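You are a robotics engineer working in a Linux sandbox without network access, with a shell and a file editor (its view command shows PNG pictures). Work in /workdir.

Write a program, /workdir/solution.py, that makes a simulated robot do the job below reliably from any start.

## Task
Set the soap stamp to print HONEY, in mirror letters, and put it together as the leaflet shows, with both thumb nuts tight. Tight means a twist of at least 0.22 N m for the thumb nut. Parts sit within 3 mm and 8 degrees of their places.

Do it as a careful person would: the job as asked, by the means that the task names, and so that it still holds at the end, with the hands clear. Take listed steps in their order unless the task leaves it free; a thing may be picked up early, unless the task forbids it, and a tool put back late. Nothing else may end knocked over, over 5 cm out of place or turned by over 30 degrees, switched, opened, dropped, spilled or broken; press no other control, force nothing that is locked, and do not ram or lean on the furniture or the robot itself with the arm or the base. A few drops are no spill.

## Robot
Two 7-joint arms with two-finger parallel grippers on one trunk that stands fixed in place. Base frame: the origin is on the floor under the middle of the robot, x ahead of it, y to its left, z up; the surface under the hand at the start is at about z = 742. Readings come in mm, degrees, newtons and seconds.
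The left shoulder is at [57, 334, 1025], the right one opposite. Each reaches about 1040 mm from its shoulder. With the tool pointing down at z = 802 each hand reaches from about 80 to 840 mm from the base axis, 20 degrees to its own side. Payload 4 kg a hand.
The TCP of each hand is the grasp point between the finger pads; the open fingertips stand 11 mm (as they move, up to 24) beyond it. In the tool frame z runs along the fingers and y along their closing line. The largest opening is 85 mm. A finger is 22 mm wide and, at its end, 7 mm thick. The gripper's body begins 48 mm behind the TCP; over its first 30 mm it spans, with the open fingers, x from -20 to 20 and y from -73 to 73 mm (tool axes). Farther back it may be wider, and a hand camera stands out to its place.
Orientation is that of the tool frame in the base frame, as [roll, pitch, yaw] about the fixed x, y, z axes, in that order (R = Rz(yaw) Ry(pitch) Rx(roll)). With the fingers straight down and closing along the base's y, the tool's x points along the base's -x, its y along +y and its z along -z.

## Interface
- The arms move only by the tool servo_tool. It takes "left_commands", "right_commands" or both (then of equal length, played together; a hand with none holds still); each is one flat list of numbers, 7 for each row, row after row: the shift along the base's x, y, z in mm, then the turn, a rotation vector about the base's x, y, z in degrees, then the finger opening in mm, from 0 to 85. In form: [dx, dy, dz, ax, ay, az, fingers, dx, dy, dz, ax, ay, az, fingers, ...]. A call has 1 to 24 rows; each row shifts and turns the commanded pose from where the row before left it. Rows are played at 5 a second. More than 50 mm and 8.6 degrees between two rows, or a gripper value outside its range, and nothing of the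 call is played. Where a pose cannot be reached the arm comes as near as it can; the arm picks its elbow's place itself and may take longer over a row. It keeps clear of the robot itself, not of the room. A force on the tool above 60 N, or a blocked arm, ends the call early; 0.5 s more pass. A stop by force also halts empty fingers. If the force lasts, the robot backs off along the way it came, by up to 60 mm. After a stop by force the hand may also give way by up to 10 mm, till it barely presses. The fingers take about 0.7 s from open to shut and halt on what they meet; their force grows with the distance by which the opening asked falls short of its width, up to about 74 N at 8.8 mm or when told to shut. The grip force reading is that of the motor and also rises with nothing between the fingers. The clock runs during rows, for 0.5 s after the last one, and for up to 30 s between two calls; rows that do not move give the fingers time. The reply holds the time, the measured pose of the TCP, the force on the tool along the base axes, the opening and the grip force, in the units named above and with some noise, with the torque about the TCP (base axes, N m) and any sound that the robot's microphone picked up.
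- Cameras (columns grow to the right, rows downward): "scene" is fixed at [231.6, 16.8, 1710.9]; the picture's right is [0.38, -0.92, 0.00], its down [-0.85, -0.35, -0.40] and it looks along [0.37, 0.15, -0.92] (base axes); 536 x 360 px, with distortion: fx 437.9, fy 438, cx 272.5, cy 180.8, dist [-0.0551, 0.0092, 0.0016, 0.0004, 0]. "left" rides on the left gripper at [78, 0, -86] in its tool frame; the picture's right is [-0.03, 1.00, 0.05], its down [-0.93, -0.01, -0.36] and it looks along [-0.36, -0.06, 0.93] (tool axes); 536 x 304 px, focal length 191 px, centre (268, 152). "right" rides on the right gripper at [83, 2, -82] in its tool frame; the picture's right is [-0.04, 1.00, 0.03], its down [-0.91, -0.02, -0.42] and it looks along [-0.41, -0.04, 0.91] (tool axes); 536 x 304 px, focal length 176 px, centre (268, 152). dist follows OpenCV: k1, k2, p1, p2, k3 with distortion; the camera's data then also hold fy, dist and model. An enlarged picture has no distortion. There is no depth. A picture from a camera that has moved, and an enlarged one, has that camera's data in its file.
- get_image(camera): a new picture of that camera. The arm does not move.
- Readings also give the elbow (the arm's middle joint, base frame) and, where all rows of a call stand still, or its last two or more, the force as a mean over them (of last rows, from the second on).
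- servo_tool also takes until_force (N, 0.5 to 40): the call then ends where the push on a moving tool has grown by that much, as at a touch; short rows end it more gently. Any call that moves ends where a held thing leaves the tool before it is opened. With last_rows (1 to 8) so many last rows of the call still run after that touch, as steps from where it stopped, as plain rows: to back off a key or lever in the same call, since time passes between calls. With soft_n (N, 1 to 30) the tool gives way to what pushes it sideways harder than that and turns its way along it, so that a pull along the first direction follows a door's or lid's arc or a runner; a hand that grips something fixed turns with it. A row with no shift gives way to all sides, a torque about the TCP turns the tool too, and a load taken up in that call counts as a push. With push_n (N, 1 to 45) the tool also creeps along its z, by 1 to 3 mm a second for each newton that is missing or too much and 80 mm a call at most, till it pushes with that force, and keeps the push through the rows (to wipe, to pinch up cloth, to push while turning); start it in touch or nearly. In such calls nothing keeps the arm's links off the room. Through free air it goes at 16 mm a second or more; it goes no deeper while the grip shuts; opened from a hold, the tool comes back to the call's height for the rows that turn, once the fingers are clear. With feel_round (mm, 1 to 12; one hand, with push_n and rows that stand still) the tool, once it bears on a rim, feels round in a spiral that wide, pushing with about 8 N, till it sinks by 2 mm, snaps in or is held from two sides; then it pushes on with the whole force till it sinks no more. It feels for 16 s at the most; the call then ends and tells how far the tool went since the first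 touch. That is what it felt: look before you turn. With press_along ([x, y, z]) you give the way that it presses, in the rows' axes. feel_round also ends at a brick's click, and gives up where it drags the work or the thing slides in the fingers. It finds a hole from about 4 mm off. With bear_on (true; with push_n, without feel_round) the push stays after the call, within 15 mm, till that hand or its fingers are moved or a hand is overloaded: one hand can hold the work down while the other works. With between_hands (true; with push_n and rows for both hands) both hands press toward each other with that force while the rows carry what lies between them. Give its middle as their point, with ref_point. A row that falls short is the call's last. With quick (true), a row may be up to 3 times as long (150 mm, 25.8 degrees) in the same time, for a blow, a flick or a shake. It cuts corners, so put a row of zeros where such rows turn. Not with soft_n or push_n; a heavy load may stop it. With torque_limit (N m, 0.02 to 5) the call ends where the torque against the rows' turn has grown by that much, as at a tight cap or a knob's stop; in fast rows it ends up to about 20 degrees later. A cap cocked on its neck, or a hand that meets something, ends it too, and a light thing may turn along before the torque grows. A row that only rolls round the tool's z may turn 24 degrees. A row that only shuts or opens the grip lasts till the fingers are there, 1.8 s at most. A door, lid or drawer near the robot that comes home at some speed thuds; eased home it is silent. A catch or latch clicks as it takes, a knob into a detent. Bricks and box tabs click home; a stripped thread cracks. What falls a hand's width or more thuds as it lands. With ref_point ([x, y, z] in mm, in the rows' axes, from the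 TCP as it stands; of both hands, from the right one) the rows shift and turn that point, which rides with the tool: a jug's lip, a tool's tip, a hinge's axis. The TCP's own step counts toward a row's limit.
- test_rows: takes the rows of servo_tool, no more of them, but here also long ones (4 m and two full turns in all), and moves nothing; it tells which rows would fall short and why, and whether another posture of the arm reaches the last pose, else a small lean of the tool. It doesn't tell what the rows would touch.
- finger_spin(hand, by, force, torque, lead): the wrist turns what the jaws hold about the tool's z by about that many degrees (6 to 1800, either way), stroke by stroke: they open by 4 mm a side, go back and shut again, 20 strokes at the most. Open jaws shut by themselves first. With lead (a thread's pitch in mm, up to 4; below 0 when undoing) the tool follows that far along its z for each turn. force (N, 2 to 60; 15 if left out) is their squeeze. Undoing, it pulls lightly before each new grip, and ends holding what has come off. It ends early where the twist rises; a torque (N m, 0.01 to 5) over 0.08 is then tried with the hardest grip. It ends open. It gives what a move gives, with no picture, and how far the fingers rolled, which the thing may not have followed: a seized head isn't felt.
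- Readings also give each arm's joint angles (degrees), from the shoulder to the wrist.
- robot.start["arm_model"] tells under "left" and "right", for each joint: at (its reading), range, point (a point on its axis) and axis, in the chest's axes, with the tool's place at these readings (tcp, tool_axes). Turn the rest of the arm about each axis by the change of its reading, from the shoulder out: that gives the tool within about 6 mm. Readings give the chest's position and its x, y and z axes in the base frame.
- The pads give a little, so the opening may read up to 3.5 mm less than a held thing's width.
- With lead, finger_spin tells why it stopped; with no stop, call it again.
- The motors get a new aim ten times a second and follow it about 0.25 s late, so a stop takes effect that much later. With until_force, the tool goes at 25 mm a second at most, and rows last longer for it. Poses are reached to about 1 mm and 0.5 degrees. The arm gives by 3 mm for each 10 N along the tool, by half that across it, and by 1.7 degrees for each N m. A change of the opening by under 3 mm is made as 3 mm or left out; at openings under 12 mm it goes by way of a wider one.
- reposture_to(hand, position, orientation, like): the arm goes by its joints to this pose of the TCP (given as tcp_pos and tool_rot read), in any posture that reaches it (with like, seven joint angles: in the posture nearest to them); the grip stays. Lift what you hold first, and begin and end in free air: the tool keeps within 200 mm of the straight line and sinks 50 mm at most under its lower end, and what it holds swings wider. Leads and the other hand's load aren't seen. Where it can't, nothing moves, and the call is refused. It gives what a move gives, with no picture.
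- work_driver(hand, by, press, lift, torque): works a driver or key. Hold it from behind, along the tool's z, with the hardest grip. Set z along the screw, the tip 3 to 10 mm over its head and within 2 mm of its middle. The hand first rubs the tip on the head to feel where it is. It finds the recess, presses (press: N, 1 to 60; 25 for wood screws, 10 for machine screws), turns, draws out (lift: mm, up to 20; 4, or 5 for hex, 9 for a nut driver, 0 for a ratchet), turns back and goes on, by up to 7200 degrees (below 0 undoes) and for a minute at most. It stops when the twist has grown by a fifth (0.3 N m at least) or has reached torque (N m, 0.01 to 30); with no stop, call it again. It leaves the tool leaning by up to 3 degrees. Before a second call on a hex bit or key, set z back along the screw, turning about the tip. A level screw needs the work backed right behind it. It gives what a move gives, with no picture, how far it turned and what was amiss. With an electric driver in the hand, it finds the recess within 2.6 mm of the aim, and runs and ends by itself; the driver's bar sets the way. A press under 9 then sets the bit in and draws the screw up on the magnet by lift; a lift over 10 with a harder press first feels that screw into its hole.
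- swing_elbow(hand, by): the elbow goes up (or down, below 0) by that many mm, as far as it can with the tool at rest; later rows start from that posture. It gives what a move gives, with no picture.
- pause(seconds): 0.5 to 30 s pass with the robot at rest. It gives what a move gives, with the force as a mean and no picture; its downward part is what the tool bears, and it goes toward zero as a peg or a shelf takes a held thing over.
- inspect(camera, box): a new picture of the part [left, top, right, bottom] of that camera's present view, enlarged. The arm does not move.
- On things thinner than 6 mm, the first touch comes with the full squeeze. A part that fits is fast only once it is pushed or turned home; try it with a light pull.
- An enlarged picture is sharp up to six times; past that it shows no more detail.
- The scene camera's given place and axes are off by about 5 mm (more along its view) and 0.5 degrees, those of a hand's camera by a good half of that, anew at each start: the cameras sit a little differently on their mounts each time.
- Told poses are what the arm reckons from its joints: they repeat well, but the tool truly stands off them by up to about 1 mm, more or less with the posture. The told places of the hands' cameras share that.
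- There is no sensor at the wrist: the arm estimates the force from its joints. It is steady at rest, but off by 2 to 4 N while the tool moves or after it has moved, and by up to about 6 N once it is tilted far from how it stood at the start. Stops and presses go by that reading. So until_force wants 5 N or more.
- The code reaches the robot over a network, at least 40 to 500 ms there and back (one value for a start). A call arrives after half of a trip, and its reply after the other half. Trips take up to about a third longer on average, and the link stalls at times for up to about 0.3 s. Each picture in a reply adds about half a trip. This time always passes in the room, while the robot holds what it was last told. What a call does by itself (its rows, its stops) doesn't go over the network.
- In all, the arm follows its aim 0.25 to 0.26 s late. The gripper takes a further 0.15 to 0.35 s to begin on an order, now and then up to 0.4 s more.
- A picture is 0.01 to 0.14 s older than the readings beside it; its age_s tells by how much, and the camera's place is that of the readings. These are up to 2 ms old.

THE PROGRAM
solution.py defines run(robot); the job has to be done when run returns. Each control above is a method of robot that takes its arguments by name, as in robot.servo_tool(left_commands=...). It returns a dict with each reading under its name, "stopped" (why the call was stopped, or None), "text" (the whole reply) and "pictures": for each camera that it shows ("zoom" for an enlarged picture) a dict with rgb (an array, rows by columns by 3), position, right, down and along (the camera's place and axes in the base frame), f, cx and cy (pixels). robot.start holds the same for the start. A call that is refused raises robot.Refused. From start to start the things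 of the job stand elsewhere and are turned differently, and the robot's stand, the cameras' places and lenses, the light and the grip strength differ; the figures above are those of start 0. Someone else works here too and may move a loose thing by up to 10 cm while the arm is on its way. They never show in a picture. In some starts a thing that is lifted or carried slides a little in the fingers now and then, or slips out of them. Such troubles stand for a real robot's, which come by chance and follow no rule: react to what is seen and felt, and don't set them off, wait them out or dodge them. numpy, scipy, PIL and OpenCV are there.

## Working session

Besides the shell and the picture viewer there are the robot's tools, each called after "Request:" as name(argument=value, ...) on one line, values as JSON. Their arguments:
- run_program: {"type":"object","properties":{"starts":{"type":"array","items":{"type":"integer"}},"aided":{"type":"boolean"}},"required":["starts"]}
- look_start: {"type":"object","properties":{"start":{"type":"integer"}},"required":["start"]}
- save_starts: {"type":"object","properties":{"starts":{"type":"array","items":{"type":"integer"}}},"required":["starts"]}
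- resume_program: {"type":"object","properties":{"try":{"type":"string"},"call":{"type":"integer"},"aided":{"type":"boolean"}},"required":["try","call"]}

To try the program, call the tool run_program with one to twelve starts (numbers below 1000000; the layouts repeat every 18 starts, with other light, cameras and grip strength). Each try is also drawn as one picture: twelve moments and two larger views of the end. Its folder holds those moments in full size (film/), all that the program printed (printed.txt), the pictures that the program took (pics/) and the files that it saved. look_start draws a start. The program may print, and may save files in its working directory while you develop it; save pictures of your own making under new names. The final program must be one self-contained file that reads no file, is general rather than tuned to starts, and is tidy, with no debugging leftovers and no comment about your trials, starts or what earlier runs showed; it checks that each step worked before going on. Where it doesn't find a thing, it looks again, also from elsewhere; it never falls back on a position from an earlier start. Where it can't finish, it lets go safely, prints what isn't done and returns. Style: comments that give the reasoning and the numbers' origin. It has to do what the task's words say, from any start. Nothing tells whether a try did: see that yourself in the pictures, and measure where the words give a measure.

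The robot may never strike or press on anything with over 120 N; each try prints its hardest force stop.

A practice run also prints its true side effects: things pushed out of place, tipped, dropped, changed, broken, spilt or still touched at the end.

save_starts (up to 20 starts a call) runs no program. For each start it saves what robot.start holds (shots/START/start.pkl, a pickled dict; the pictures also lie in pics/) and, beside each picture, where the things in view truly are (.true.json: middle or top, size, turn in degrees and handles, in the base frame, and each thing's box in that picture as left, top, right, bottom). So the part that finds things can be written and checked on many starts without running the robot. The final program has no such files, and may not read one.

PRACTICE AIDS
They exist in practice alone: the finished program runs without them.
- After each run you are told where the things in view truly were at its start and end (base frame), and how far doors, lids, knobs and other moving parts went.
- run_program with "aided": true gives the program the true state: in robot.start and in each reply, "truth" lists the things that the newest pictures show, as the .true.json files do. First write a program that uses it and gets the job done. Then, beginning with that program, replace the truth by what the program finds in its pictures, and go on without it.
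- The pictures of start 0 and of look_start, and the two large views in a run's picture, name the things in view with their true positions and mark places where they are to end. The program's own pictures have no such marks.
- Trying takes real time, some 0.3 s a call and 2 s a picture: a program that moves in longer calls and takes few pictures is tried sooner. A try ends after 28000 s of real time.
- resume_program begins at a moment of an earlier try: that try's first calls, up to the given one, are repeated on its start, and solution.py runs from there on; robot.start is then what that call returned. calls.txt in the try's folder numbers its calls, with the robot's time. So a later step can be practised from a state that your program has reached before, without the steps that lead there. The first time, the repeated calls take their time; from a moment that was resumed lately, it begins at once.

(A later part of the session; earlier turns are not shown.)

Request:
run_program(starts=[1,3,4,8,9,17,11], aided=true)

```text
start 1: the program ran to its end; ended at 2622 s after 1671 calls; force stops 0; side effects: none; picture: runs/015_start1/film.png
truly, at the start (base frame, mm): stamp base middle [670.0, 16.0, 781.0], turned 23.0 degrees; brass letter h block middle [547.0, 175.0, 760.0], turned 178.0 degrees; brass letter o block middle [768.0, 177.0, 760.0], turned -76.0 degrees; brass letter n block middle [640.0, 150.0, 767.0], turned 172.0 degrees; brass letter e block middle [809.0, 273.0, 760.0], turned -101.0 degrees; brass letter y block middle [784.0, 238.0, 767.0], turned 20.0 degrees; window clamp middle [698.0, -242.0, 775.0], turned 69.0 degrees; black spacer middle [662.0, -156.0, 764.0], turned 7.0 degrees; red bar guide middle [623.0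, -186.0, 768.0], turned -58.0 degrees; black spacer middle [541.0, -243.0, 764.0], turned 130.0 degrees; red bar guide middle [619.0, -265.0, 768.0], turned -110.0 degrees; thumb nut middle [581.0, -126.0, 765.0], turned -15.0 degrees; thumb nut middle [610.0, -319.0, 765.0], turned 19.0 degrees; fittings board middle [642.0, -243.0, 759.0], turned -100.0 degrees; brass letter k block middle [628.0, 292.0, 776.0], turned -101.0 degrees
truly, at the end (base frame, mm): stamp base middle [629.0, -2.0, 781.0], turned 23.0 degrees; brass letter h block middle [599.0, -14.0, 781.0], turned -157.0 degrees; brass letter o block middle [614.0, -8.0, 781.0], turned 23.0 degrees; brass letter n block middle [629.0, -2.0, 781.0], turned -157.0 degrees; brass letter e block middle [644.0, 4.0, 781.0], turned -157.0 degrees; brass letter y block middle [658.0, 11.0, 781.0], turned -157.0 degrees; window clamp middle [629.0, -2.0, 791.0], turned 23.0 degrees; red bar guide middle [690.0, 24.0, 802.0], turned 23.0 degrees; red bar guide middle [568.0, -27.0, 802.0], turned -157.0 degrees; thumb nut middle [702.0, 29.0, 813.0], turned -1.0 degrees; thumb nut middle [556.0, -32.0, 813.0], turned 19.0 degrees; brass letter k block middle [628.0, 292.0, 776.0], turned -101.0 degrees; brass letter l block middle [618.0, 250.0, 776.0], turned 79.0 degrees; type board middle [670.0, 262.0, 757.0], turned -101.0 degrees; fittings board middle [642.0, -243.0, 759.0], turned -100.0 degrees
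Looking again: the letter block O has slipped out of the fingers.
Looking again: the letter block O has slipped out of the fingers.
Looking again: the letter block O is not where it should be.
Looking again: the spacer has slipped out of the fingers.
The stamp is set to HONEY and both nuts are tight.

start 3: the program ran to its end; ended at 2011 s after 1330 calls; force stops 0; side effects: none; picture: runs/015_start3/film.png
truly, at the start (base frame, mm): stamp base middle [664.0, -10.0, 767.0], turned -1.0 degrees; brass letter h block middle [768.0, 142.0, 755.0], turned 2.0 degrees; brass letter o block middle [545.0, 268.0, 746.0], turned 25.0 degrees; brass letter n block middle [648.0, 111.0, 749.0], turned -155.0 degrees; brass letter e block middle [614.0, 276.0, 763.0], turned 92.0 degrees; brass letter y block middle [752.0, 228.0, 755.0], turned 64.0 degrees; window clamp middle [733.0, -247.0, 763.0], turned 96.0 degrees; black spacer middle [575.0, -228.0, 753.0], turned 77.0 degrees; red bar guide middle [654.0, -183.0, 756.0], turned -81.0 degrees; black spacer middle [591.0, -293.0, 753.0], turned 7.0 degrees; red bar guide middle [650.0, -283.0, 756.0], turned -94.0 degrees; thumb nut middle [605.0, -175.0, 754.0], turned -130.0 degrees; thumb nut middle [557.0, -335.0, 754.0], turned 128.0 degrees; fittings board middle [659.0, -254.0, 749.0], turned -94.0 degrees; brass letter l block middle [616.0, 202.0, 763.0], turned 92.0 degrees; brass letter k block middle [615.0, 239.0, 763.0], turned -88.0 degrees
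truly, at the end (base frame, mm): stamp base middle [625.0, -7.0, 767.0], turned 0.0 degrees; brass letter h block middle [653.0, -7.0, 768.0], turned 0.0 degrees; brass letter o block middle [639.0, -7.0, 768.0], turned 180.0 degrees; brass letter n block middle [625.0, -7.0, 767.0], turned 0.0 degrees; brass letter e block middle [611.0, -7.0, 768.0], turned 0.0 degrees; brass letter y block middle [597.0, -6.0, 768.0], turned 0.0 degrees; window clamp middle [625.0, -7.0, 776.0], turned 0.0 degrees; black spacer middle [557.0, -6.0, 765.0], turned 90.0 degrees; red bar guide middle [568.0, -7.0, 785.0], turned -180.0 degrees; black spacer middle [693.0, -7.0, 765.0], turned 23.0 degrees; red bar guide middle [682.0, -7.0, 785.0], turned 0.0 degrees; thumb nut middle [556.0, -6.0, 795.0], turned 126.0 degrees; thumb nut middle [693.0, -7.0, 795.0], turned 36.0 degrees; brass letter k block middle [615.0, 239.0, 763.0], turned -88.0 degrees; brass letter l block middle [616.0, 202.0, 763.0], turned 92.0 degrees; type board middle [657.0, 222.0, 747.0], turned -88.0 degrees
Looking again: the right arm refuses a move: it found no way there; nothing moved.
Looking again: the bar guide has slipped out of the fingers.
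Looking again: the thumb nut has slipped out of the fingers.
The stamp is set to HONEY and both nuts are tight.

start 4: the program ran to its end; ended at 1921 s after 1203 calls; force stops 0; side effects: none; picture: runs/015_start4/film.png
truly, at the start (base frame, mm): stamp base middle [575.0, 112.0, 775.0], turned 146.0 degrees; brass letter h block middle [763.0, 365.0, 763.0], turned -7.0 degrees; brass letter o block middle [731.0, 230.0, 763.0], turned 61.0 degrees; brass letter n block middle [618.0, 238.0, 763.0], turned -113.0 degrees; brass letter e block middle [684.0, 242.0, 763.0], turned -62.0 degrees; brass letter y block middle [744.0, 315.0, 763.0], turned -56.0 degrees; window clamp middle [652.0, -172.0, 772.0], turned 76.0 degrees; black spacer middle [504.0, -121.0, 761.0], turned 94.0 degrees; red bar guide middle [585.0, -98.0, 764.0], turned -135.0 degrees; black spacer middle [618.0, -15.0, 753.0], turned -44.0 degrees; red bar guide middle [569.0, -186.0, 764.0], turned 140.0 degrees; thumb nut middle [520.0, -65.0, 762.0], turned -119.0 degrees; thumb nut middle [552.0, -238.0, 762.0], turned -82.0 degrees; fittings board middle [600.0, -149.0, 757.0], turned -97.0 degrees; brass letter l block middle [592.0, 400.0, 771.0], turned 27.0 degrees; brass letter k block middle [626.0, 418.0, 771.0], turned -153.0 degrees
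truly, at the end (base frame, mm): stamp base middle [575.0, 110.0, 775.0], turned 145.0 degrees; brass letter h block middle [599.0, 93.0, 776.0], turned -35.0 degrees; brass letter o block middle [587.0, 102.0, 776.0], turned -35.0 degrees; brass letter n block middle [575.0, 110.0, 776.0], turned 145.0 degrees; brass letter e block middle [564.0, 118.0, 776.0], turned -35.0 degrees; brass letter y block middle [552.0, 126.0, 776.0], turned -35.0 degrees; window clamp middle [575.0, 110.0, 784.0], turned -35.0 degrees; red bar guide middle [624.0, 76.0, 794.0], turned -35.0 degrees; red bar guide middle [527.0, 144.0, 794.0], turned 145.0 degrees; thumb nut middle [517.0, 150.0, 804.0], turned -66.0 degrees; thumb nut middle [633.0, 70.0, 804.0], turned -51.0 degrees; brass letter l block middle [592.0, 400.0, 771.0], turned 27.0 degrees; brass letter k block middle [626.0, 418.0, 771.0], turned -153.0 degrees; type board middle [629.0, 371.0, 754.0], turned -153.0 degrees
Looking again: no hand can take the window clamp to its place.
Looking again: the fingers did not close squarely on the thumb nut.
Looking again: the thumb nut has slipped out of the fingers.
The stamp is set to HONEY and both nuts are tight.

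start 8: the program ran to its end; ended at 1721 s after 1969 calls; force stops 0; side effects: none; picture: runs/015_start8/film.png
truly, at the start (base frame, mm): stamp base middle [618.0, 147.0, 768.0], turned -31.0 degrees; brass letter h block middle [690.0, 396.0, 764.0], turned 89.0 degrees; brass letter o block middle [760.0, 400.0, 756.0], turned -160.0 degrees; brass letter n block middle [752.0, 331.0, 746.0], turned -6.0 degrees; brass letter e block middle [575.0, 370.0, 764.0], turned 2.0 degrees; brass letter y block middle [769.0, 350.0, 756.0], turned -126.0 degrees; window clamp middle [699.0, -121.0, 766.0], turned 97.0 degrees; black spacer middle [554.0, -114.0, 754.0], turned 51.0 degrees; red bar guide middle [620.0, -79.0, 758.0], turned 40.0 degrees; black spacer middle [712.0, 9.0, 746.0], turned -106.0 degrees; red bar guide middle [636.0, -166.0, 758.0], turned 89.0 degrees; thumb nut middle [598.0, 4.0, 747.0], turned 53.0 degrees; thumb nut middle [573.0, -266.0, 756.0], turned 66.0 degrees; fittings board middle [651.0, -142.0, 750.0], turned -74.0 degrees
truly, at the end (base frame, mm): stamp base middle [618.0, 147.0, 768.0], turned -31.0 degrees; brass letter h block middle [642.0, 133.0, 768.0], turned 149.0 degrees; brass letter o block middle [630.0, 140.0, 768.0], turned 149.0 degrees; brass letter n block middle [618.0, 147.0, 768.0], turned 149.0 degrees; brass letter e block middle [606.0, 155.0, 768.0], turned -31.0 degrees; brass letter y block middle [594.0, 162.0, 768.0], turned -31.0 degrees; window clamp middle [699.0, -121.0, 766.0], turned 97.0 degrees; black spacer middle [678.0, 111.0, 765.0], turned 64.0 degrees; red bar guide middle [620.0, -79.0, 758.0], turned 40.0 degrees; black spacer middle [558.0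, 183.0, 765.0], turned -93.0 degrees; red bar guide middle [636.0, -166.0, 758.0], turned 89.0 degrees; thumb nut middle [598.0, 4.0, 747.0], turned 53.0 degrees; thumb nut middle [573.0, -266.0, 756.0], turned 66.0 degrees; brass letter k block middle [609.0, 379.0, 764.0], turned -91.0 degrees; brass letter l block middle [609.0, 341.0, 764.0], turned 89.0 degrees; type board middle [651.0, 359.0, 747.0], turned -91.0 degrees
Looking again: no hand can take the spacer to its place.
Looking again: no hand can take the spacer to its place.
Looking again: the fingers met something on their way to the spacer.
Looking again: the spacer is not where it should be.
Looking again: the window clamp is not where it should be.
Looking again: the window clamp is not where it should be.
Looking again: the window clamp is not where it should be.
Looking again: the window clamp is not where it should be.
Looking again: the window clamp is not where it should be.
Looking again: the fingers met something on their way to the window clamp.
Looking again: the window clamp is not where it should be.
Not done: window clamp, bar guide, bar guide, thumb nut, thumb nut.

start 9: the program ran to its end; ended at 1758 s after 1370 calls; force stops 0; side effects: none; picture: runs/015_start9/film.png
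truly, at the start (base frame, mm): stamp base middle [579.0, 57.0, 774.0], turned -174.0 degrees; brass letter h block middle [465.0, 402.0, 750.0], turned -144.0 degrees; brass letter o block middle [610.0, 221.0, 761.0], turned 126.0 degrees; brass letter n block middle [527.0, 232.0, 761.0], turned 60.0 degrees; brass letter e block middle [730.0, 371.0, 750.0], turned 11.0 degrees; brass letter y block middle [524.0, 258.0, 755.0], turned 98.0 degrees; window clamp middle [675.0, -97.0, 767.0], turned 88.0 degrees; black spacer middle [500.0, -124.0, 757.0], turned -147.0 degrees; red bar guide middle [576.0, -88.0, 761.0], turned -169.0 degrees; black spacer middle [586.0, -44.0, 757.0], turned 57.0 degrees; red bar guide middle [581.0, -172.0, 761.0], turned -18.0 degrees; thumb nut middle [501.0, -73.0, 758.0], turned 123.0 degrees; thumb nut middle [522.0, -236.0, 758.0], turned -97.0 degrees; brass letter l block middle [571.0, 305.0, 769.0], turned 101.0 degrees; brass letter k block middle [563.0, 346.0, 769.0], turned -79.0 degrees; fittings board middle [602.0, -129.0, 752.0], turned -77.0 degrees
truly, at the end (base frame, mm): stamp base middle [579.0, 57.0, 774.0], turned -174.0 degrees; brass letter h block middle [548.0, 54.0, 774.0], turned -174.0 degrees; brass letter o block middle [564.0, 55.0, 774.0], turned -174.0 degrees; brass letter n block middle [579.0, 57.0, 774.0], turned 6.0 degrees; brass letter e block middle [595.0, 59.0, 774.0], turned -175.0 degrees; brass letter y block middle [611.0, 60.0, 774.0], turned -174.0 degrees; window clamp middle [579.0, 57.0, 784.0], turned 6.0 degrees; black spacer middle [657.0, 64.0, 771.0], turned -111.0 degrees; red bar guide middle [643.0, 63.0, 795.0], turned 6.0 degrees; black spacer middle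 [502.0, 49.0, 771.0], turned 39.0 degrees; red bar guide middle [515.0, 51.0, 795.0], turned -174.0 degrees; thumb nut middle [502.0, 49.0, 805.0], turned 132.0 degrees; thumb nut middle [656.0, 64.0, 805.0], turned -16.0 degrees; brass letter k block middle [563.0, 346.0, 769.0], turned -79.0 degrees; brass letter l block middle [571.0, 305.0, 769.0], turned 101.0 degrees; type board middle [614.0, 335.0, 751.0], turned -79.0 degrees
Looking again: the letter block is not where it should be.
Looking again: the letter block has slipped out of the fingers.
Looking again: the letter block has slipped out of the fingers.
The stamp is set to HONEY and both nuts are tight.

start 17: the program did not end by itself; ended at 1516 s after 1166 calls; force stops 0; side effects: stamp guide0 is still touched; picture: runs/015_start17/film.png
truly, at the start (base frame, mm): stamp base middle [719.0, 186.0, 763.0], turned -41.0 degrees; brass letter h block middle [511.0, 353.0, 739.0], turned 5.0 degrees; brass letter o block middle [714.0, 324.0, 750.0], turned -65.0 degrees; brass letter n block middle [646.0, 309.0, 750.0], turned 25.0 degrees; brass letter e block middle [581.0, 481.0, 758.0], turned 97.0 degrees; brass letter y block middle [758.0, 438.0, 750.0], turned -45.0 degrees; window clamp middle [714.0, -19.0, 756.0], turned 92.0 degrees; black spacer middle [788.0, 4.0, 738.0], turned -158.0 degrees; red bar guide middle [642.0, 32.0, 750.0], turned 176.0 degrees; black spacer middle [625.0, -35.0, 746.0], turned -169.0 degrees; red bar guide middle [626.0, -85.0, 750.0], turned 151.0 degrees; thumb nut middle [597.0, 44.0, 748.0], turned 102.0 degrees; thumb nut middle [577.0, -14.0, 748.0], turned 6.0 degrees; brass letter l block middle [591.0, 398.0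, 758.0], turned 97.0 degrees; brass letter k block middle [586.0, 439.0, 758.0], turned -83.0 degrees; fittings board middle [660.0, -41.0, 741.0], turned -86.0 degrees
truly, at the end (base frame, mm): stamp base middle [689.0, 211.0, 763.0], turned -42.0 degrees; brass letter h block middle [713.0, 190.0, 763.0], turned 138.0 degrees; brass letter o block middle [701.0, 200.0, 763.0], turned -42.0 degrees; brass letter n block middle [689.0, 211.0, 763.0], turned -42.0 degrees; brass letter e block middle [677.0, 221.0, 763.0], turned -42.0 degrees; brass letter y block middle [666.0, 232.0, 763.0], turned -42.0 degrees; window clamp middle [689.0, 210.0, 773.0], turned 138.0 degrees; red bar guide middle [696.0, 123.0, 837.0], turned -42.0 degrees; black spacer middle [747.0, 159.0, 760.0], turned -150.0 degrees; red bar guide middle [641.0, 254.0, 784.0], turned 138.0 degrees; thumb nut middle [597.0, 44.0, 748.0], turned 102.0 degrees; thumb nut middle [577.0, -14.0, 748.0], turned 6.0 degrees; fittings board middle [660.0, -41.0, 741.0], turned -86.0 degrees; stamp leaflet middle [942.0, 276.0, 868.0], turned -86.0 degrees; brass letter l block middle [591.0, 398.0, 758.0], turned 97.0 degrees; type board middle [636.0, 425.0, 740.0], turned -82.0 degrees
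Looking again: no hand can take the letter block E to its place.
Looking again: no hand can take the letter block E to its place.
Looking again: no hand can take the letter block E to its place.

start 11: the program ran to its end; ended at 1806 s after 1029 calls; force stops 0; side effects: none; picture: runs/015_start11/film.png
truly, at the start (base frame, mm): stamp base middle [590.0, 105.0, 772.0], turned 49.0 degrees; brass letter h block middle [676.0, 219.0, 761.0], turned -145.0 degrees; brass letter o block middle [717.0, 233.0, 761.0], turned 95.0 degrees; brass letter n block middle [559.0, 382.0, 768.0], turned 82.0 degrees; brass letter e block middle [542.0, 272.0, 768.0], turned 82.0 degrees; brass letter y block middle [544.0, 219.0, 761.0], turned 108.0 degrees; window clamp middle [644.0, -159.0, 770.0], turned 86.0 degrees; black spacer middle [521.0, -207.0, 758.0], turned -141.0 degrees; red bar guide middle [524.0, -116.0, 762.0], turned -156.0 degrees; black spacer middle [588.0, -46.0, 758.0], turned 82.0 degrees; red bar guide middle [571.0, -199.0, 762.0], turned 159.0 degrees; thumb nut middle [520.0, -67.0, 760.0], turned 57.0 degrees; thumb nut middle [528.0, -256.0, 753.0], turned 133.0 degrees; brass letter l block middle [548.0, 309.0, 768.0], turned 82.0 degrees; brass letter k block middle [553.0, 345.0, 768.0], turned -98.0 degrees; type board middle [592.0, 321.0, 752.0], turned -98.0 degrees
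truly, at the end (base frame, mm): stamp base middle [587.0, 105.0, 772.0], turned 48.0 degrees; brass letter h block middle [569.0, 84.0, 773.0], turned -132.0 degrees; brass letter o block middle [578.0, 94.0, 773.0], turned -132.0 degrees; brass letter n block middle [588.0, 105.0, 773.0], turned -132.0 degrees; brass letter e block middle [597.0, 115.0, 773.0], turned -132.0 degrees; brass letter y block middle [606.0, 125.0, 773.0], turned -132.0 degrees; window clamp middle [587.0, 105.0, 781.0], turned 48.0 degrees; black spacer middle [634.0, 156.0, 770.0], turned -123.0 degrees; red bar guide middle [549.0, 62.0, 791.0], turned -132.0 degrees; black spacer middle [542.0, 53.0, 770.0], turned 86.0 degrees; red bar guide middle [626.0, 147.0, 791.0], turned 48.0 degrees; thumb nut middle [541.0, 53.0, 800.0], turned 67.0 degrees; thumb nut middle [634.0, 156.0, 800.0], turned -65.0 degrees; brass letter k block middle [553.0, 345.0, 768.0], turned -98.0 degrees; brass letter l block middle [548.0, 309.0, 768.0], turned 82.0 degrees; type board middle [592.0, 321.0, 752.0], turned -98.0 degrees
Looking again: the fingers did not close squarely on the bar guide.
The stamp is set to HONEY and both nuts are tight.
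```

```bash
cd /workdir; rm -rf runs/015_*/pics; awk 'NR%4==1' /tmp/mon.txt | tr '\n' ';'; echo; for d in runs/015_*; do echo $d $(tail -1 $d/log.txt | cut -c1-100); done; grep -h 'TORQ\|finger_spin\|NUT' runs/015_start11/log.txt | sed "s/'hand'.*'by'/by/; s/'force': 20, //; s/the twist at the wrist//" | cut -c1-190; grep TORQ runs/015_start{1,3,4,9}/log.txt | cut -c1-150
```

```text
02:26:04 364 1.77 1;02:30:04 3902 5.80 15;02:34:04 3558 3.53 15;02:38:04 3561 2.14 15;02:42:05 3660 1.26 15;02:46:05 3860 2.43 15;02:50:05 3846 0.38 15;02:54:05 3887 1.27 15;02:58:05 3902 0.50 15;03:02:05 3421 0.37 13;03:06:05 1369 0.60 5;03:10:05 1383 0.96 5;03:14:05 357 0.08 1;03:18:05 342 0.01 1;
runs/015_start1 [1671 2622 v214] END real 2803 cpu 214 mem 676
runs/015_start11 [1029 1806 v130] END real 2246 cpu 214 mem 645
runs/015_start17 [1156 1499 v142] HOLD w37.6/37.6 off [0.5 0. 1. ] r1.3
runs/015_start3 [1329 2011 v167] END real 2237 cpu 132 mem 638
runs/015_start4 [1203 1921 v144] END real 2242 cpu 124 mem 639
runs/015_start8 [1969 1722 v213] END real 2681 cpu 1261 mem 666
runs/015_start9 [1370 1758 v175] END real 2149 cpu 252 mem 659
[898 1182 v121]   reply finger_spin {by: 720, 'torque': 0.32, 'lead': 1.25}  | fingers rolled: 720.0 | strokes: 6
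[899 1244 v121]   reply finger_spin {by: 720, 'torque': 0.32, 'lead': 1.25}  | fingers rolled: 720.0 | strokes: 6
[905 1311 v121]   reply finger_spin {by: 720, 'torque': 0.32, 'lead': 1.25}  | fingers rolled: 720.0 | strokes: 6
[907 1343 v121]   reply finger_spin {by: 720, 'torque': 0.32, 'lead': 1.25}  rose to the torque asked for | fingers rolled: 302.0 | strokes: 4
[911 1348 v122] NUT 0.5 [0.59]
[964 1470 v129]   reply finger_spin {by: 720, 'torque': 0.32, 'lead': 1.25}  | fingers rolled: 720.0 | strokes: 5
[965 1532 v129]   reply finger_spin {by: 720, 'torque': 0.32, 'lead': 1.25}  | fingers rolled: 720.0 | strokes: 5
[970 1597 v129]   reply finger_spin {by: 720, 'torque': 0.32, 'lead': 1.25}  | fingers rolled: 720.0 | strokes: 5
[972 1639 v129]   reply finger_spin {by: 720, 'torque': 0.32, 'lead': 1.25}  rose to the torque asked for | fingers rolled: 306.0 | strokes: 4
[976 1643 v130] NUT 1.5 [0.58]
[982 1656 v130] TORQ done [545.0, 52.0, 800.0] 85.0 [([590.0, 105.0], 49.0)]
[987 1669 v130]   reply finger_spin {by: -90, 'torque': 1.0, 'lead': np.float64(-1.25)}  | fingers rolled: -90.0 | strokes: 2
[988 1669 v130] TORQ (-90, 1.0, -0.09) [545.0, 52.0, 800.0] 176.0 [([590.0, 105.0], 49.0)]
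[993 1689 v130]   reply finger_spin {by: 120, 'torque': 0.08, 'lead': np.float64(1.25)}  rose to the torque asked for | fingers rolled: 68.0 | strokes: 3
[994 1689 v130] TORQ (120, 0.08, 0.04) [544.0, 53.0, 800.0] 96.0 [([590.0, 105.0], 49.0)]
[996 1704 v130]   reply finger_spin {by: 120, 'torque': 0.15, 'lead': np.float64(1.25)}  rose to the torque asked for | fingers rolled: 1.0 | strokes: 2
[997 1704 v130] TORQ (120, 0.15, -0.06) [544.0, 53.0, 800.0] 87.0 [([589.0, 105.0], 49.0)]
[1000 1718 v130]   reply finger_spin {by: 120, 'torque': 0.22, 'lead': np.float64(1.25)}  rose to the torque asked for | fingers rolled: 1.0 | strokes: 2
[1001 1718 v130] TORQ (120, 0.22, 0.0) [544.0, 53.0, 800.0] 85.0 [([589.0, 105.0], 49.0)]
[1006 1735 v130]   reply finger_spin {by: 120, 'torque': 0.32, 'lead': np.float64(1.25)}  rose to the torque asked for | fingers rolled: 0.0 | strokes: 2
[1007 1735 v130] TORQ (120, 0.32, -0.16) [543.0, 53.0, 800.0] 79.0 [([589.0, 105.0], 49.0)]
[1009 1749 v130]   reply finger_spin {by: 120, 'torque': 0.32, 'lead': np.float64(1.25)}  rose to the torque asked for | fingers rolled: 0.0 | strokes: 2
[1010 1749 v130] TORQ (120, 0.32, -0.08) [543.0, 53.0, 800.0] 77.0 [([589.0, 105.0], 49.0)]
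[1014 1764 v130]   reply finger_spin {by: 120, 'torque': 0.4, 'lead': np.float64(1.25)}  rose to the torque asked for | fingers rolled: 0.0 | strokes: 2
[1015 1764 v130] TORQ (120, 0.4, -0.17) [542.0, 53.0, 800.0] 75.0 [([588.0, 105.0], 48.0)]
[1020 1781 v130]   reply finger_spin {by: 120, 'torque': 0.5, 'lead': np.float64(1.25)}  rose to the torque asked for | fingers rolled: 1.0 | strokes: 2
[1021 1781 v130] TORQ (120, 0.5, -0.03) [542.0, 53.0, 800.0] 72.0 [([588.0, 104.0], 48.0)]
[1026 1798 v130]   reply finger_spin {by: 120, 'torque': 0.65, 'lead': np.float64(1.25)}  rose to the torque asked for | fingers rolled: 1.0 | strokes: 2
[1027 1798 v130] TORQ (120, 0.65, -0.11) [541.0, 53.0, 800.0] 67.0 [([587.0, 105.0], 48.0)]
runs/015_start4/log.txt:[1164 1778 v144] TORQ done [634.0, 73.0, 804.0] -36.0 [([575.0, 112.0], 146.0)]
runs/015_start4/log.txt:[1166 1786 v144] TORQ (-90, 1.0, 0.09) [634.0, 73.0, 804.0] 54.0 [([575.0, 112.0], 146.0)]
runs/015_start4/log.txt:[1168 1802 v144] TORQ (120, 0.08, 0.01) [634.0, 72.0, 804.0] -22.0 [([575.0, 112.0], 146.0)]
runs/015_start4/log.txt:[1174 1820 v144] TORQ (120, 0.15, 0.04) [633.0, 72.0, 804.0] -32.0 [([575.0, 111.0], 146.0)]
runs/015_start4/log.txt:[1180 1837 v144] TORQ (120, 0.22, 0.07) [633.0, 71.0, 804.0] -35.0 [([575.0, 111.0], 146.0)]
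runs/015_start4/log.txt:[1183 1851 v144] TORQ (120, 0.32, 0.1) [633.0, 71.0, 804.0] -37.0 [([575.0, 111.0], 146.0)]
runs/015_start4/log.txt:[1189 1868 v144] TORQ (120, 0.32, 0.1) [633.0, 70.0, 804.0] -40.0 [([575.0, 110.0], 146.0)]
runs/015_start4/log.txt:[1195 1885 v144] TORQ (120, 0.4, -0.02) [633.0, 70.0, 804.0] -43.0 [([575.0, 110.0], 145.0)]
runs/015_start4/log.txt:[1198 1900 v144] TORQ (120, 0.5, 0.24) [633.0, 70.0, 804.0] -46.0 [([575.0, 110.0], 145.0)]
runs/015_start4/log.txt:[1201 1914 v144] TORQ (120, 0.65, -0.15) [633.0, 70.0, 804.0] -51.0 [([575.0, 110.0], 145.0)]
```

```bash
cd /workdir && ls && ls runs | tail -20 && wc -l src/*.py && free -m && df -h . | tail -1
```

```text
dev
mk.sh
pics
runs
shots
solution.py
src
start0
tools
012_start0
012_start16
012_start2
013_start15
013_start16
013_start2
013_start20
013_start33
013_start34
014_start0
014_start1
014_start13
014_start2
015_start1
015_start11
015_start17
015_start3
015_start4
015_start8
015_start9
   84 src/10_geometry.py
  198 src/20_shapes.py
  289 src/30_vision.py
  230 src/40_finding.py
  199 src/50_arm.py
  133 src/60_planning.py
  156 src/70_bench.py
  258 src/80_job.py
 1547 total
               total        used        free      shared  buff/cache   available
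Mem:            3983         309        3727          13         141        3673
Swap:              0           0           0
/dev/vda        252G  3.1G   79G   4% /
```

```bash
cd /workdir && cat src/80_job.py
```

```text
# ---------------------------------------------------------------------------
# The job
# ---------------------------------------------------------------------------

# Places in the base's frame, in the leaflet's order. Mirrored, the word runs from right to left.
# entry: the height at which the part's foot meets its pocket or stud. A nut first rests on the stud's chamfer.
Seat = collections.namedtuple("Seat", "shape letter x z yaw entry")
SEATS = ([Seat(BLOCK, letter, (i - 2) * POCKET_PITCH, 12.3, 0, BASE_TOP) for i, letter in enumerate("HONEY"[::-1])]
         + [Seat(SPACER, None, x, BASE_TOP, 0, STUD_TOP) for x in (-STUD_X, STUD_X)]
         + [Seat(CLAMP, None, 0, 33, 0, STUD_TOP)]
         + [Seat(GUIDE, None, x, 39, 180 * (x < 0), STUD_TOP) for x in (-STUD_X, STUD_X)]
         + [Seat(NUT, None, x, 59, 0, STUD_TOP) for x in (-STUD_X, STUD_X)])
NUT_HOME, THREAD_PITCH = 51, 1.25  # the nut's foot on the guide; the studs are M8
TWIST = 0.32  # N m: the 0.22 asked for and a margin, yet too little to turn the base on the table
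SQUEEZE = 7  # mm under a part's width, which is about 60 N
LEEWAY = 2.5  # mm; the task allows 3
SEEN = 0.25  # from close by, a part's likeness is 0.4 or more, and that of an empty place under 0.2
MAX_DRAG = 44  # the base has to end within 50 mm of where it stood
PROUD = 3.2  # a part that is in feels up to 2 mm too high; the lowest rim, the clamp's rail, is 5 mm high
MAX_LIFTS, MAX_LOOKS = 80, 6  # lifts in all (12 would do), and looks over the table between two of them


class Job(Bench):
    lifts = looks = 0

    def seated(self, seat):
        part = Thing(seat.shape, self.base.at(pose([seat.x, 0, seat.z], Z * seat.yaw)), self.base.size)
        part.letter = seat.letter
        return part

    def sits(self, part, seat):
        """Whether the part is in the seat; a nut may be anywhere on its thread."""
        misses = np.array([step_between(goal.T, part.T) for goal in alike(self.seated(seat))])
        if seat.shape is NUT:
            misses[:, 2], misses[:, 5] = np.maximum(misses[:, 2], 0), 0
        return ((norm(misses[:, :3], axis=1) < LEEWAY) & (norm(misses[:, 3:], axis=1) < 8)).any()

    def lift_of(self, part):
        return self.table + CARRY - part.bottom()

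    def examine(self, arm, part, poses):
        """Looks at a loose part from the tool poses, and corrects where it is taken to be."""
        others, views, seen = self.things(part), [], part
        for T in poses:
            arm.move(T)
            views.append(arm.look(part.corners(), 10))
            guess = search([seen], views, others, 1, grid(around(5, 1), around(5, 1), [0]))
            seen = best_fit(guess, views, others, reaches=(1, 0.7, 0.5, 0.4), rise=0)
            if likeness(seen, views[-1:], others, 1.2)[0] < SEEN or norm(seen.middle() - part.middle()) > 4:
                raise Setback(f"the {named(part)} is not where it should be")
        if part.shape is BLOCK:
            seen = read_letter(seen, views, others)
        part.T, part.letter, part.score = seen.T, seen.letter, seen.score

    def pick(self, arm, part, grasp):
        """Lifts the part, unless its letter, seen from close by, calls for another plan."""
        lift, before = self.lift_of(part), copy.copy(part)
        self.hover(arm, part.T @ grasp.T, lift)
        arm.grip(grasp.width + 40)  # out of the camera's way
        self.examine(arm, part, [raised(part.T @ grasp.T, height) for height in (lift, min(lift, 45))])
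        if part.letter != before.letter or angle(part.T[:3, 1], before.T[:3, 1]) > 90:
            return False
        arm.grip(grasp.width + PLAY)
        if arm.lower(part.T @ grasp.T, 8) > 2:
            raise Setback(f"the fingers met something on their way to the {named(part)}")
        arm.grip(grasp.width - SQUEEZE)
        if abs(arm.width - grasp.width) > 2:
            arm.grip(max(arm.width, grasp.width) + PLAY)
            raise Setback(f"the fingers did not close squarely on the {named(part)}")
        self.loose.remove(part)
        self.lifts, self.looks = self.lifts + 1, 0
        arm.hold(part, grasp, self.things())
        arm.move(raised(arm.T, 12), 3)
        arm.move(raised(arm.T, lift - 12))
        return True

    def let_go(self, arm, level):
        """Opens the fingers, draws the hand up and sees that the part stays where it is, its origin at that level."""
        part, arm.held = levelled(arm.load()), None
        part.T[2, 3] = level
        self.loose.append(part)
        arm.grip(arm.width + PLAY)
        poses = [raised(arm.T, height) for height in (35, max(60, self.lift_of(part)))]
        arm.move(poses[0], 6)
        arm.grip(arm.width + 30)
        self.examine(arm, part, poses)
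        return part

    def put_down(self, arm, target):
        self.hover(arm, target.T @ inv(arm.held.T), self.lift_of(target))
        arm.look_past_load(target.corners())
        arm.settle(raised(target.T @ inv(arm.held.T), 40))
        if arm.lower(raised(target.T @ inv(arm.held.T), -3), 6) > 8:
            self.wood[np.hypot(CHART_X[:, None] - target.T[0, 3], CHART_Y - target.T[1, 3]) < 30] = 0
            raise Setback(f"something lies where the {named(target)} was to be put down")
        self.let_go(arm, target.T[2, 3])

    def insert(self, arm, target, seat):
        """Sets the held part into its seat. One that will not go in is put aside, to be taken afresh."""
        def tool(height):
            return raised(self.base.T @ local @ inv(arm.held.T), height)

        local, entry = inv(self.base.T) @ target.T, (seat.entry - seat.z) * self.base.size
        lift = self.lift_of(target)
        views = [self.sight_base(arm, tool(0), lift)]
        arm.move(tool(lift))
        for nudge in 1.5 * np.array([0 * X, 0 * X, Y, -Y, X, -X]):  # the chamfers catch a part from about that far
            arm.move(tool(entry + 10))
            views.append(arm.look_past_load(carry(self.base.placing(), BASE_DETAILS.corners)))
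            self.refit_base(views)
            aside = pose(self.base.T[:3, :3] @ nudge)
            arm.settle(aside @ tool(entry + 4))
            # A stop on a chamfer passes once the part has slid down it, so the hand presses a second time.
            if any(arm.lower(aside @ tool(-4), 12) < 4 + PROUD for _ in range(2)):
                if not self.sits(self.let_go(arm, target.T[2, 3]), seat):
                    raise Setback(f"the {named(seat)} does not sit right")
                return
            arm.move(raised(arm.T, tool(entry + 10)[2, 3] - arm.T[2, 3]), 3)
            views = []
        arm.move(tool(lift))
        self.put_aside(arm)

    def sight_base(self, arm, T, lift):
        """Brings the load over the base and makes sure that this is still there. A wide load is first held aside."""
        aside = unit(T[:3, 1] * (1 - Z)) * 60 * (arm.held.shape.radius > 30)
        self.hover(arm, pose(aside * np.sign(aside @ (arm.shoulder - T[:3, 3]))) @ T, lift)
        view = arm.look_past_load(self.base.corners())
        score, shift = self.match_stamp(self.base, [view])
        if score < 0.4 or norm(shift) > 2.5:  # where it is, the score is 0.65 or more
            raise Setback("the stamp base is not where it was")
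        return view

    def put_aside(self, arm):
        part = arm.load()
        spot = self.free_spot(part)
        self.put_down(arm, part.moved(pose(spot - np.r_[part.middle()[:2], part.bottom()]) @ part.T))

    def over_stud(self, x, height):
        """The arm that can best hold its tool upright at that height of the stud, the tool's pose, and its room to spare."""
        options = []
        for arm, yaw in itertools.product(self.arms, range(0, 360, 30)):
            T = self.base.at(fingers_down([x, 0, height], yaw))
            joints, spare = arm.posture(raised(T, 75), T)
            options.append((spare - abs(joints[6]) / 100 - norm(T[:3, 3] - arm.T[:3, 3]) / 200, arm, T))
        return max(options, key=lambda option: option[0])

    def draw_base_nearer(self):
        """A nut is turned with the tool upright. If a stud is too far out for that, the base is drawn in by the other."""
        (spare, _, far), (_, arm, near) = sorted((self.over_stud(x, STUD_TOP) for x in (-STUD_X, STUD_X)),
                                                 key=lambda option: option[0])
        pull = unit(near[:3, 3] - far[:3, 3])
        way = 0
        rim = carry(self.base.placing(), BASE.skin[:, 0])
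        while (norm(self.base.T[:3, 3] + (way + 2) * pull - self.origin) <= MAX_DRAG
               and all(thing.gap(rim + (way + 2) * pull).min() > min(2, thing.gap(rim).min() - 1)
                       for thing in self.fixtures + self.loose)):
            way += 2
        if spare > 0 or way < 6:
            return
        self.hover(arm, near, 60)
        arm.grip(30)
        self.refit_base([arm.look(self.base.corners())])
        if arm.lower(near, 8) > 2:
            raise Setback("the fingers met something on their way to the stud")
        arm.grip(0)
        arm.move(pose(way * pull) @ arm.T, 2)
        self.base = self.base.moved(pose(pull * (pull @ step_between(near, arm.T)[:3])) @ self.base.T)
        arm.grip(60)
        arm.move(raised(arm.T, 70))
        self.seek_base([self.base], [arm.look(self.base.corners(), 10)])

    def tighten(self, nut, seat):
        """Runs the nut down its thread until the wrist feels the twist asked for, and sees that it is down."""
        _, arm, T = self.over_stud(seat.x, NUT_HOME + 9)  # the fingertips stay just over the guide's lip
        width = HOLDS[NUT][0].width * nut.size
        home = self.seated(seat._replace(z=NUT_HOME))
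        T, to_go = raised(T, fingertip(width)), nut.T[2, 3] - home.T[2, 3]
        self.hover(arm, T, 50)
        arm.grip(width + PLAY)
        arm.lower(raised(T, to_go), 8)
        for _ in range(6):
            arm.settle(frame(T[:3, 3] + max(0, to_go) * Z, arm.T[:3, 0], -Z))
            reply = arm.call("finger_spin", hand=arm.name, by=720, force=20, torque=TWIST, lead=THREAD_PITCH)
            to_go -= 2 * THREAD_PITCH * nut.size
            if reply["stopped"]:
                break
        arm.move(raised(arm.T, 40))
        arm.grip(70)
        views = [arm.look(home.corners(), 15)]
        guesses = [home.moved(home.T @ turned(Z * turn)) for turn in range(0, 30, 5)]
        nut.T = search(guesses, views, self.things(nut), 1, grid([0], [0], np.arange(-3, 10, 0.5)))[0].T
        _say("NUT", nut.T[2, 3] - home.T[2, 3], likeness(nut, views, self.things(nut), 1))
        if "torque asked for" not in (reply["stopped"] or "") or nut.T[2, 3] > home.T[2, 3] + LEEWAY:
            raise Setback("the thumb nut is not tight")

    def advance(self, seat):
        """Takes one step toward filling the seat."""
        fitting = [part for part in self.loose if part.shape is seat.shape and part.letter == seat.letter]
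        unread = [part for part in self.loose if part.shape is seat.shape and not part.letter]
        for part in fitting:
            if self.sits(part, seat):
                if seat.shape is NUT:
                    self.tighten(part, seat)
                self.loose.remove(part)
                self.mounted.append(part.moved(inv(self.base.T) @ part.T))
                return
        if not fitting + unread:
            raise Setback(f"the {named(seat)} is nowhere to be seen")
        if len(self.mounted) == 5:
            self.draw_base_nearer()
        part = max(fitting or unread, key=lambda t: t.score)
        spot = self.free_spot(part)
        goals = alike(self.seated(seat)) if fitting else set_aside(part, spot, [Z])
        transfer = plan_transfer(self.arms, part, goals, self.things(part), spot, seat.shape is NUT)
        part.T = transfer.part.T
        if self.pick(transfer.arm, part, transfer.grasp):
            if fitting and transfer.final:
                self.insert(transfer.arm, transfer.target, seat)
            else:
                self.put_down(transfer.arm, transfer.target)

    def back_off(self):
        """Draws the hands straight up and puts down what they hold."""
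        for arm in self.arms:
            rise = self.lift_of(arm.load()) if arm.held else self.table + CARRY + 30 - arm.T[2, 3]
            arm.move(raised(arm.T, max(0, rise)), 5)
            if arm.held:
                self.put_aside(arm)

    def assemble(self):
        """Works through the seats in their order; after any setback the table is looked over from other places."""
        shifts = itertools.cycle([(0, 0), (-30, -50), (20, 0), (-40, 20), (10, -70)])
        informed = False
        while len(self.mounted) < len(SEATS) and self.lifts < MAX_LIFTS and (informed or self.looks < MAX_LOOKS):
            seat = SEATS[len(self.mounted)]
            try:
                if not informed:
                    self.looks += 1
                    self.back_off()
                    self.survey(next(shifts), seat.shape)
                self.advance(seat)
                informed = True
            except Setback as setback:
                print(f"Looking again: {setback}.")
                informed = False


def run(robot):
    job = Job(robot)
    job.assemble()
    try:
        job.back_off()
        for arm in job.arms:
            job.park(arm)
    except Setback as setback:
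        print(f"The hands are not clear: {setback}.")
    missing = [named(seat) for seat in SEATS[len(job.mounted):]]
    print(f"Not done: {', '.join(missing)}." if missing else "The stamp is set to HONEY and both nuts are tight.")
```

```bash
cd /workdir && cat src/70_bench.py
```

```text
# ---------------------------------------------------------------------------
# What is known of the table, and moving safely over it
# ---------------------------------------------------------------------------

# Where each hand looks from (x, y, lean toward the wall); together they show every spot from three sides or more.
STATIONS = {"left": [(500, 370, 20), (700, 350, 20), (710, 220, 0), (690, 30, 0), (500, 80, 0), (520, 280, 0)],
            "right": [(500, -420, 0), (700, -360, 0), (700, -160, 0), (650, 30, 0), (500, -20, 0), (520, -220, 0)]}
STOCK = collections.Counter({CLAMP: 1, GUIDE: 2, NUT: 2, BLOCK: 7, SPACER: 2})  # the easiest to recognise come first


class Bench:
    def __init__(self, robot):
        self.arms = [Arm(robot, "left"), Arm(robot, "right")]
        self.table = 742  # as the task tells it, good to 1 cm; measured under the base before anything is touched
        self.base, self.origin = None, None  # the stamp's base, and where it first stood
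        self.wood = None
        self.fixtures, self.loose = [], []
        self.mounted = []  # the parts in their seats, posed in the base's frame

    def stamp(self):
        return [self.base] + [part.moved(self.base.T @ part.T) for part in self.mounted] if self.base else []

    def things(self, but=None):
        return [thing for thing in self.stamp() + self.fixtures + self.loose if thing is not but]

    def room_on_way(self, arm, route):
        """The room (up to 10 mm) that the hand and its load keep while the joints go evenly through these angles."""
        things, room = self.things(), []
        for leg in itertools.pairwise([arm.joints, *route]):
            for T in map(arm.forward, np.linspace(*leg, 25)):
                load = carry(T @ arm.held.placing(), arm.held.shape.skin[:, 0]) if arm.held else T[None, :3, 3]
                room += [clearance(T, [arm.opening], things, self.table), *(thing.gap(load).min() for thing in things)]
        return min(room)

    def hover(self, arm, T, height):
        """Takes the tool to that height over T, with the other arm out of the way."""
        for other in self.arms:
            if other is not arm:
                self.park(other)
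        self.fly(arm, raised(T, height), height)

    def fly(self, arm, T, descent=0):
        joints = arm.posture(T, raised(T, -descent))[0]
        if self.room_on_way(arm, [joints]) < 8:
            # Detours with the tool upright and drawn in, one low and one high.
            middle = (arm.joints + joints) / 2
            detours = [[], *([np.r_[middle[0], bow, middle[2], 92, 0, 88 - bow, middle[6]]] for bow in (33, 15))]
            rooms = [self.room_on_way(arm, [*detour, joints]) - 2 * i for i, detour in enumerate(detours)]
            for stop in detours[np.argmax(rooms)]:
                arm.swing(arm.forward(stop), stop)
        arm.swing(T, joints)

    def park(self, arm):
        T = fingers_down([460, arm.side * min(500, arm.wall - 170), self.table + 270], arm.side * -120)
        if norm(step_between(arm.T, T)) > 20:
            self.fly(arm, T)

    def photograph(self, arm, shift):
        views = []
        for x, y, lean in STATIONS[arm.name]:
            far = x > 600  # there the tool leans forward, to spare the arm's reach
            T = fingers_down([x + 20 * far + shift[0], y + shift[1], self.table + 230], arm.side * -90)
            self.fly(arm, stepped(T, [0, 0, 0, lean, -15 * far, 0]))
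            arm.rest()
            views.append(arm.picture(np.array([67, 0]), 3, 3))
        self.park(arm)
        return views

    def survey(self, shift, needed):
        """Looks over the whole table with both hands' cameras and finds everything anew."""
        for arm in self.arms:
            self.park(arm)
            arm.grip(85)
        pad_views = [] if self.base else [arm.find_own_camera() for arm in self.arms]
        views = []
        for arm in self.arms:
            own = self.photograph(arm, shift)
            arm.palette = measure_palette(own, self.table)
            views += own
        self.take_stock(views, pad_views, needed)

    def take_stock(self, views, pad_views, needed):
        charts, self.wood = draw_charts(views, self.table + 16)

        def find(shape, sizes, levels=(0,)):
            return find_large(shape, charts, views, self.things(), sizes, self.table + np.array(levels))

        wall = min(CHART_Y[rows.any(0)].max() for rows in np.array_split(self.wood[90:270], 4))
        self.arms[0].wall = max(wall, self.arms[0].wall) if self.base else wall  # shade only makes it seem nearer
        expected, self.fixtures, self.loose = self.loose, [], []
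        if self.base:
            elsewhere = find_large(BASE, charts, views, [], [self.base.size], [self.table])
            self.seek_base([self.base, facing(elsewhere, self.base.T[:3, 1])], views)
        else:
            self.calibrate(find(BASE, 1 + around(0.08, 0.04), around(12, 6)), views, pad_views)
        self.fixtures.append(find(LEAFLET, 1 + around(0.125, 0.025)))
        self.fixtures.append(find(TYPE_BOARD, [self.base.size]))
        self.fixtures.append(facing(find(FITTINGS_BOARD, 0.95 + around(0.15, 0.03)), X, 90))
        wanted = STOCK - collections.Counter(part.shape for part in self.mounted)
        self.loose = find_parts(wanted, needed, expected, views, self.things(), self.base.size, self.table)

    def calibrate(self, base, views, pad_views):
        """Finds the base's pose and size together with the cameras' mounts, so that all views of it agree."""
        def sights(x):
            result = []
            for arm, own, change in zip(self.arms, pad_views, x[7:].reshape(2, 6)):
                result += pad_sights(own, change)
                result += [(v, v.camera() @ pose(change[:3], change[3:]), nudged(Thing(shape, base.T, base.size), x))
                           for v in views if v.arm is arm for shape in (BASE, BASE_DETAILS)]
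            return result

        if base.score < 0.25:
            raise Setback("the stamp base is nowhere to be seen")
        x = adjust(sights, np.array([3, 3, 3, 0, 0, 2, 0.02] + [2, 2, 2, 0.4, 0.4, 0.4] * 2), (1.5, 1, 0.7, 0.5))
        for arm, change in zip(self.arms, x[7:].reshape(2, 6)):
            arm.mount = arm.mount @ pose(change[:3], change[3:])
        details = fit(nudged(Thing(BASE_DETAILS, base.T, base.size), x), views, reaches=(0.7, 0.5, 0.5), size=0.01)
        self.base = facing(Thing(BASE, details.T, details.size), X)  # so that the word reads from the robot's side
        self.origin, self.table = self.base.T[:3, 3], self.base.T[2, 3]

    def match_stamp(self, base, views):
        """How well the views bear out the base with all that is on it, and at what shift (of up to 8 mm) they do."""
        shifts = grid(around(8, 1), around(8, 1), [0])
        parts = [base] + [part.moved(base.T @ part.T) for part in self.mounted]
        scores = likeness(Thing(BASE_DETAILS, base.T, base.size), views, parts[1:], 1.5, shifts)
        scores += sum(likeness(part, views, [p for p in parts if p is not part], 1.5, shifts) for part in parts)
        return scores.max(), shifts[scores.argmax()]

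    def seek_base(self, guesses, views):
        """Finds the base anew, near one of the guesses."""
        guesses = [nudged(guess, np.r_[0, 0, 0, Z * turn, 0]) for guess in guesses for turn in around(6, 1)]
        scores, shifts = zip(*(self.match_stamp(g, nearest_views(views, g.middle(), 4)) for g in guesses))
        best = np.argmax(scores)
        self.base = guesses[best].moved(pose(shifts[best]) @ guesses[best].T)
        self.base.T[2, 3] = self.table
        self.refit_base(views)

    def refit_base(self, views):
        """Follows small shifts of the base. The height is left free in the fit, as the arm's own is off by up to 1 mm."""
        def sights(x):
            details = Thing(BASE_DETAILS, nudged(self.base, x).T, self.base.size)
            return [(view, view.camera(), details) for view in views]

        x = adjust(sights, np.array([0.4, 0.4, 0.4, 0, 0, 0.3, 0]), (2, 1.5, 1, 0.7, 0.5, 0.4), self.things(self.base))
        self.base = nudged(self.base, x * [1, 1, 0, 0, 0, 1, 0])

    def free_spot(self, part):
        """Bare table with room for a leaning hand round it, where both arms reach well."""
        cells = grid(CHART_X, CHART_Y)
        room = 2 * ndimage.distance_transform_edt(np.pad(self.wood, 1))[1:-1, 1:-1].ravel()
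        for thing in self.loose + [self.base]:
            if thing is not part:
                room = np.minimum(room, norm(cells - thing.middle()[:2], axis=1) - thing.shape.radius)
        return np.r_[cells[np.argmax(np.minimum(room, 65) - 0.1 * norm(cells - [450, 0], axis=1))], self.table]
```

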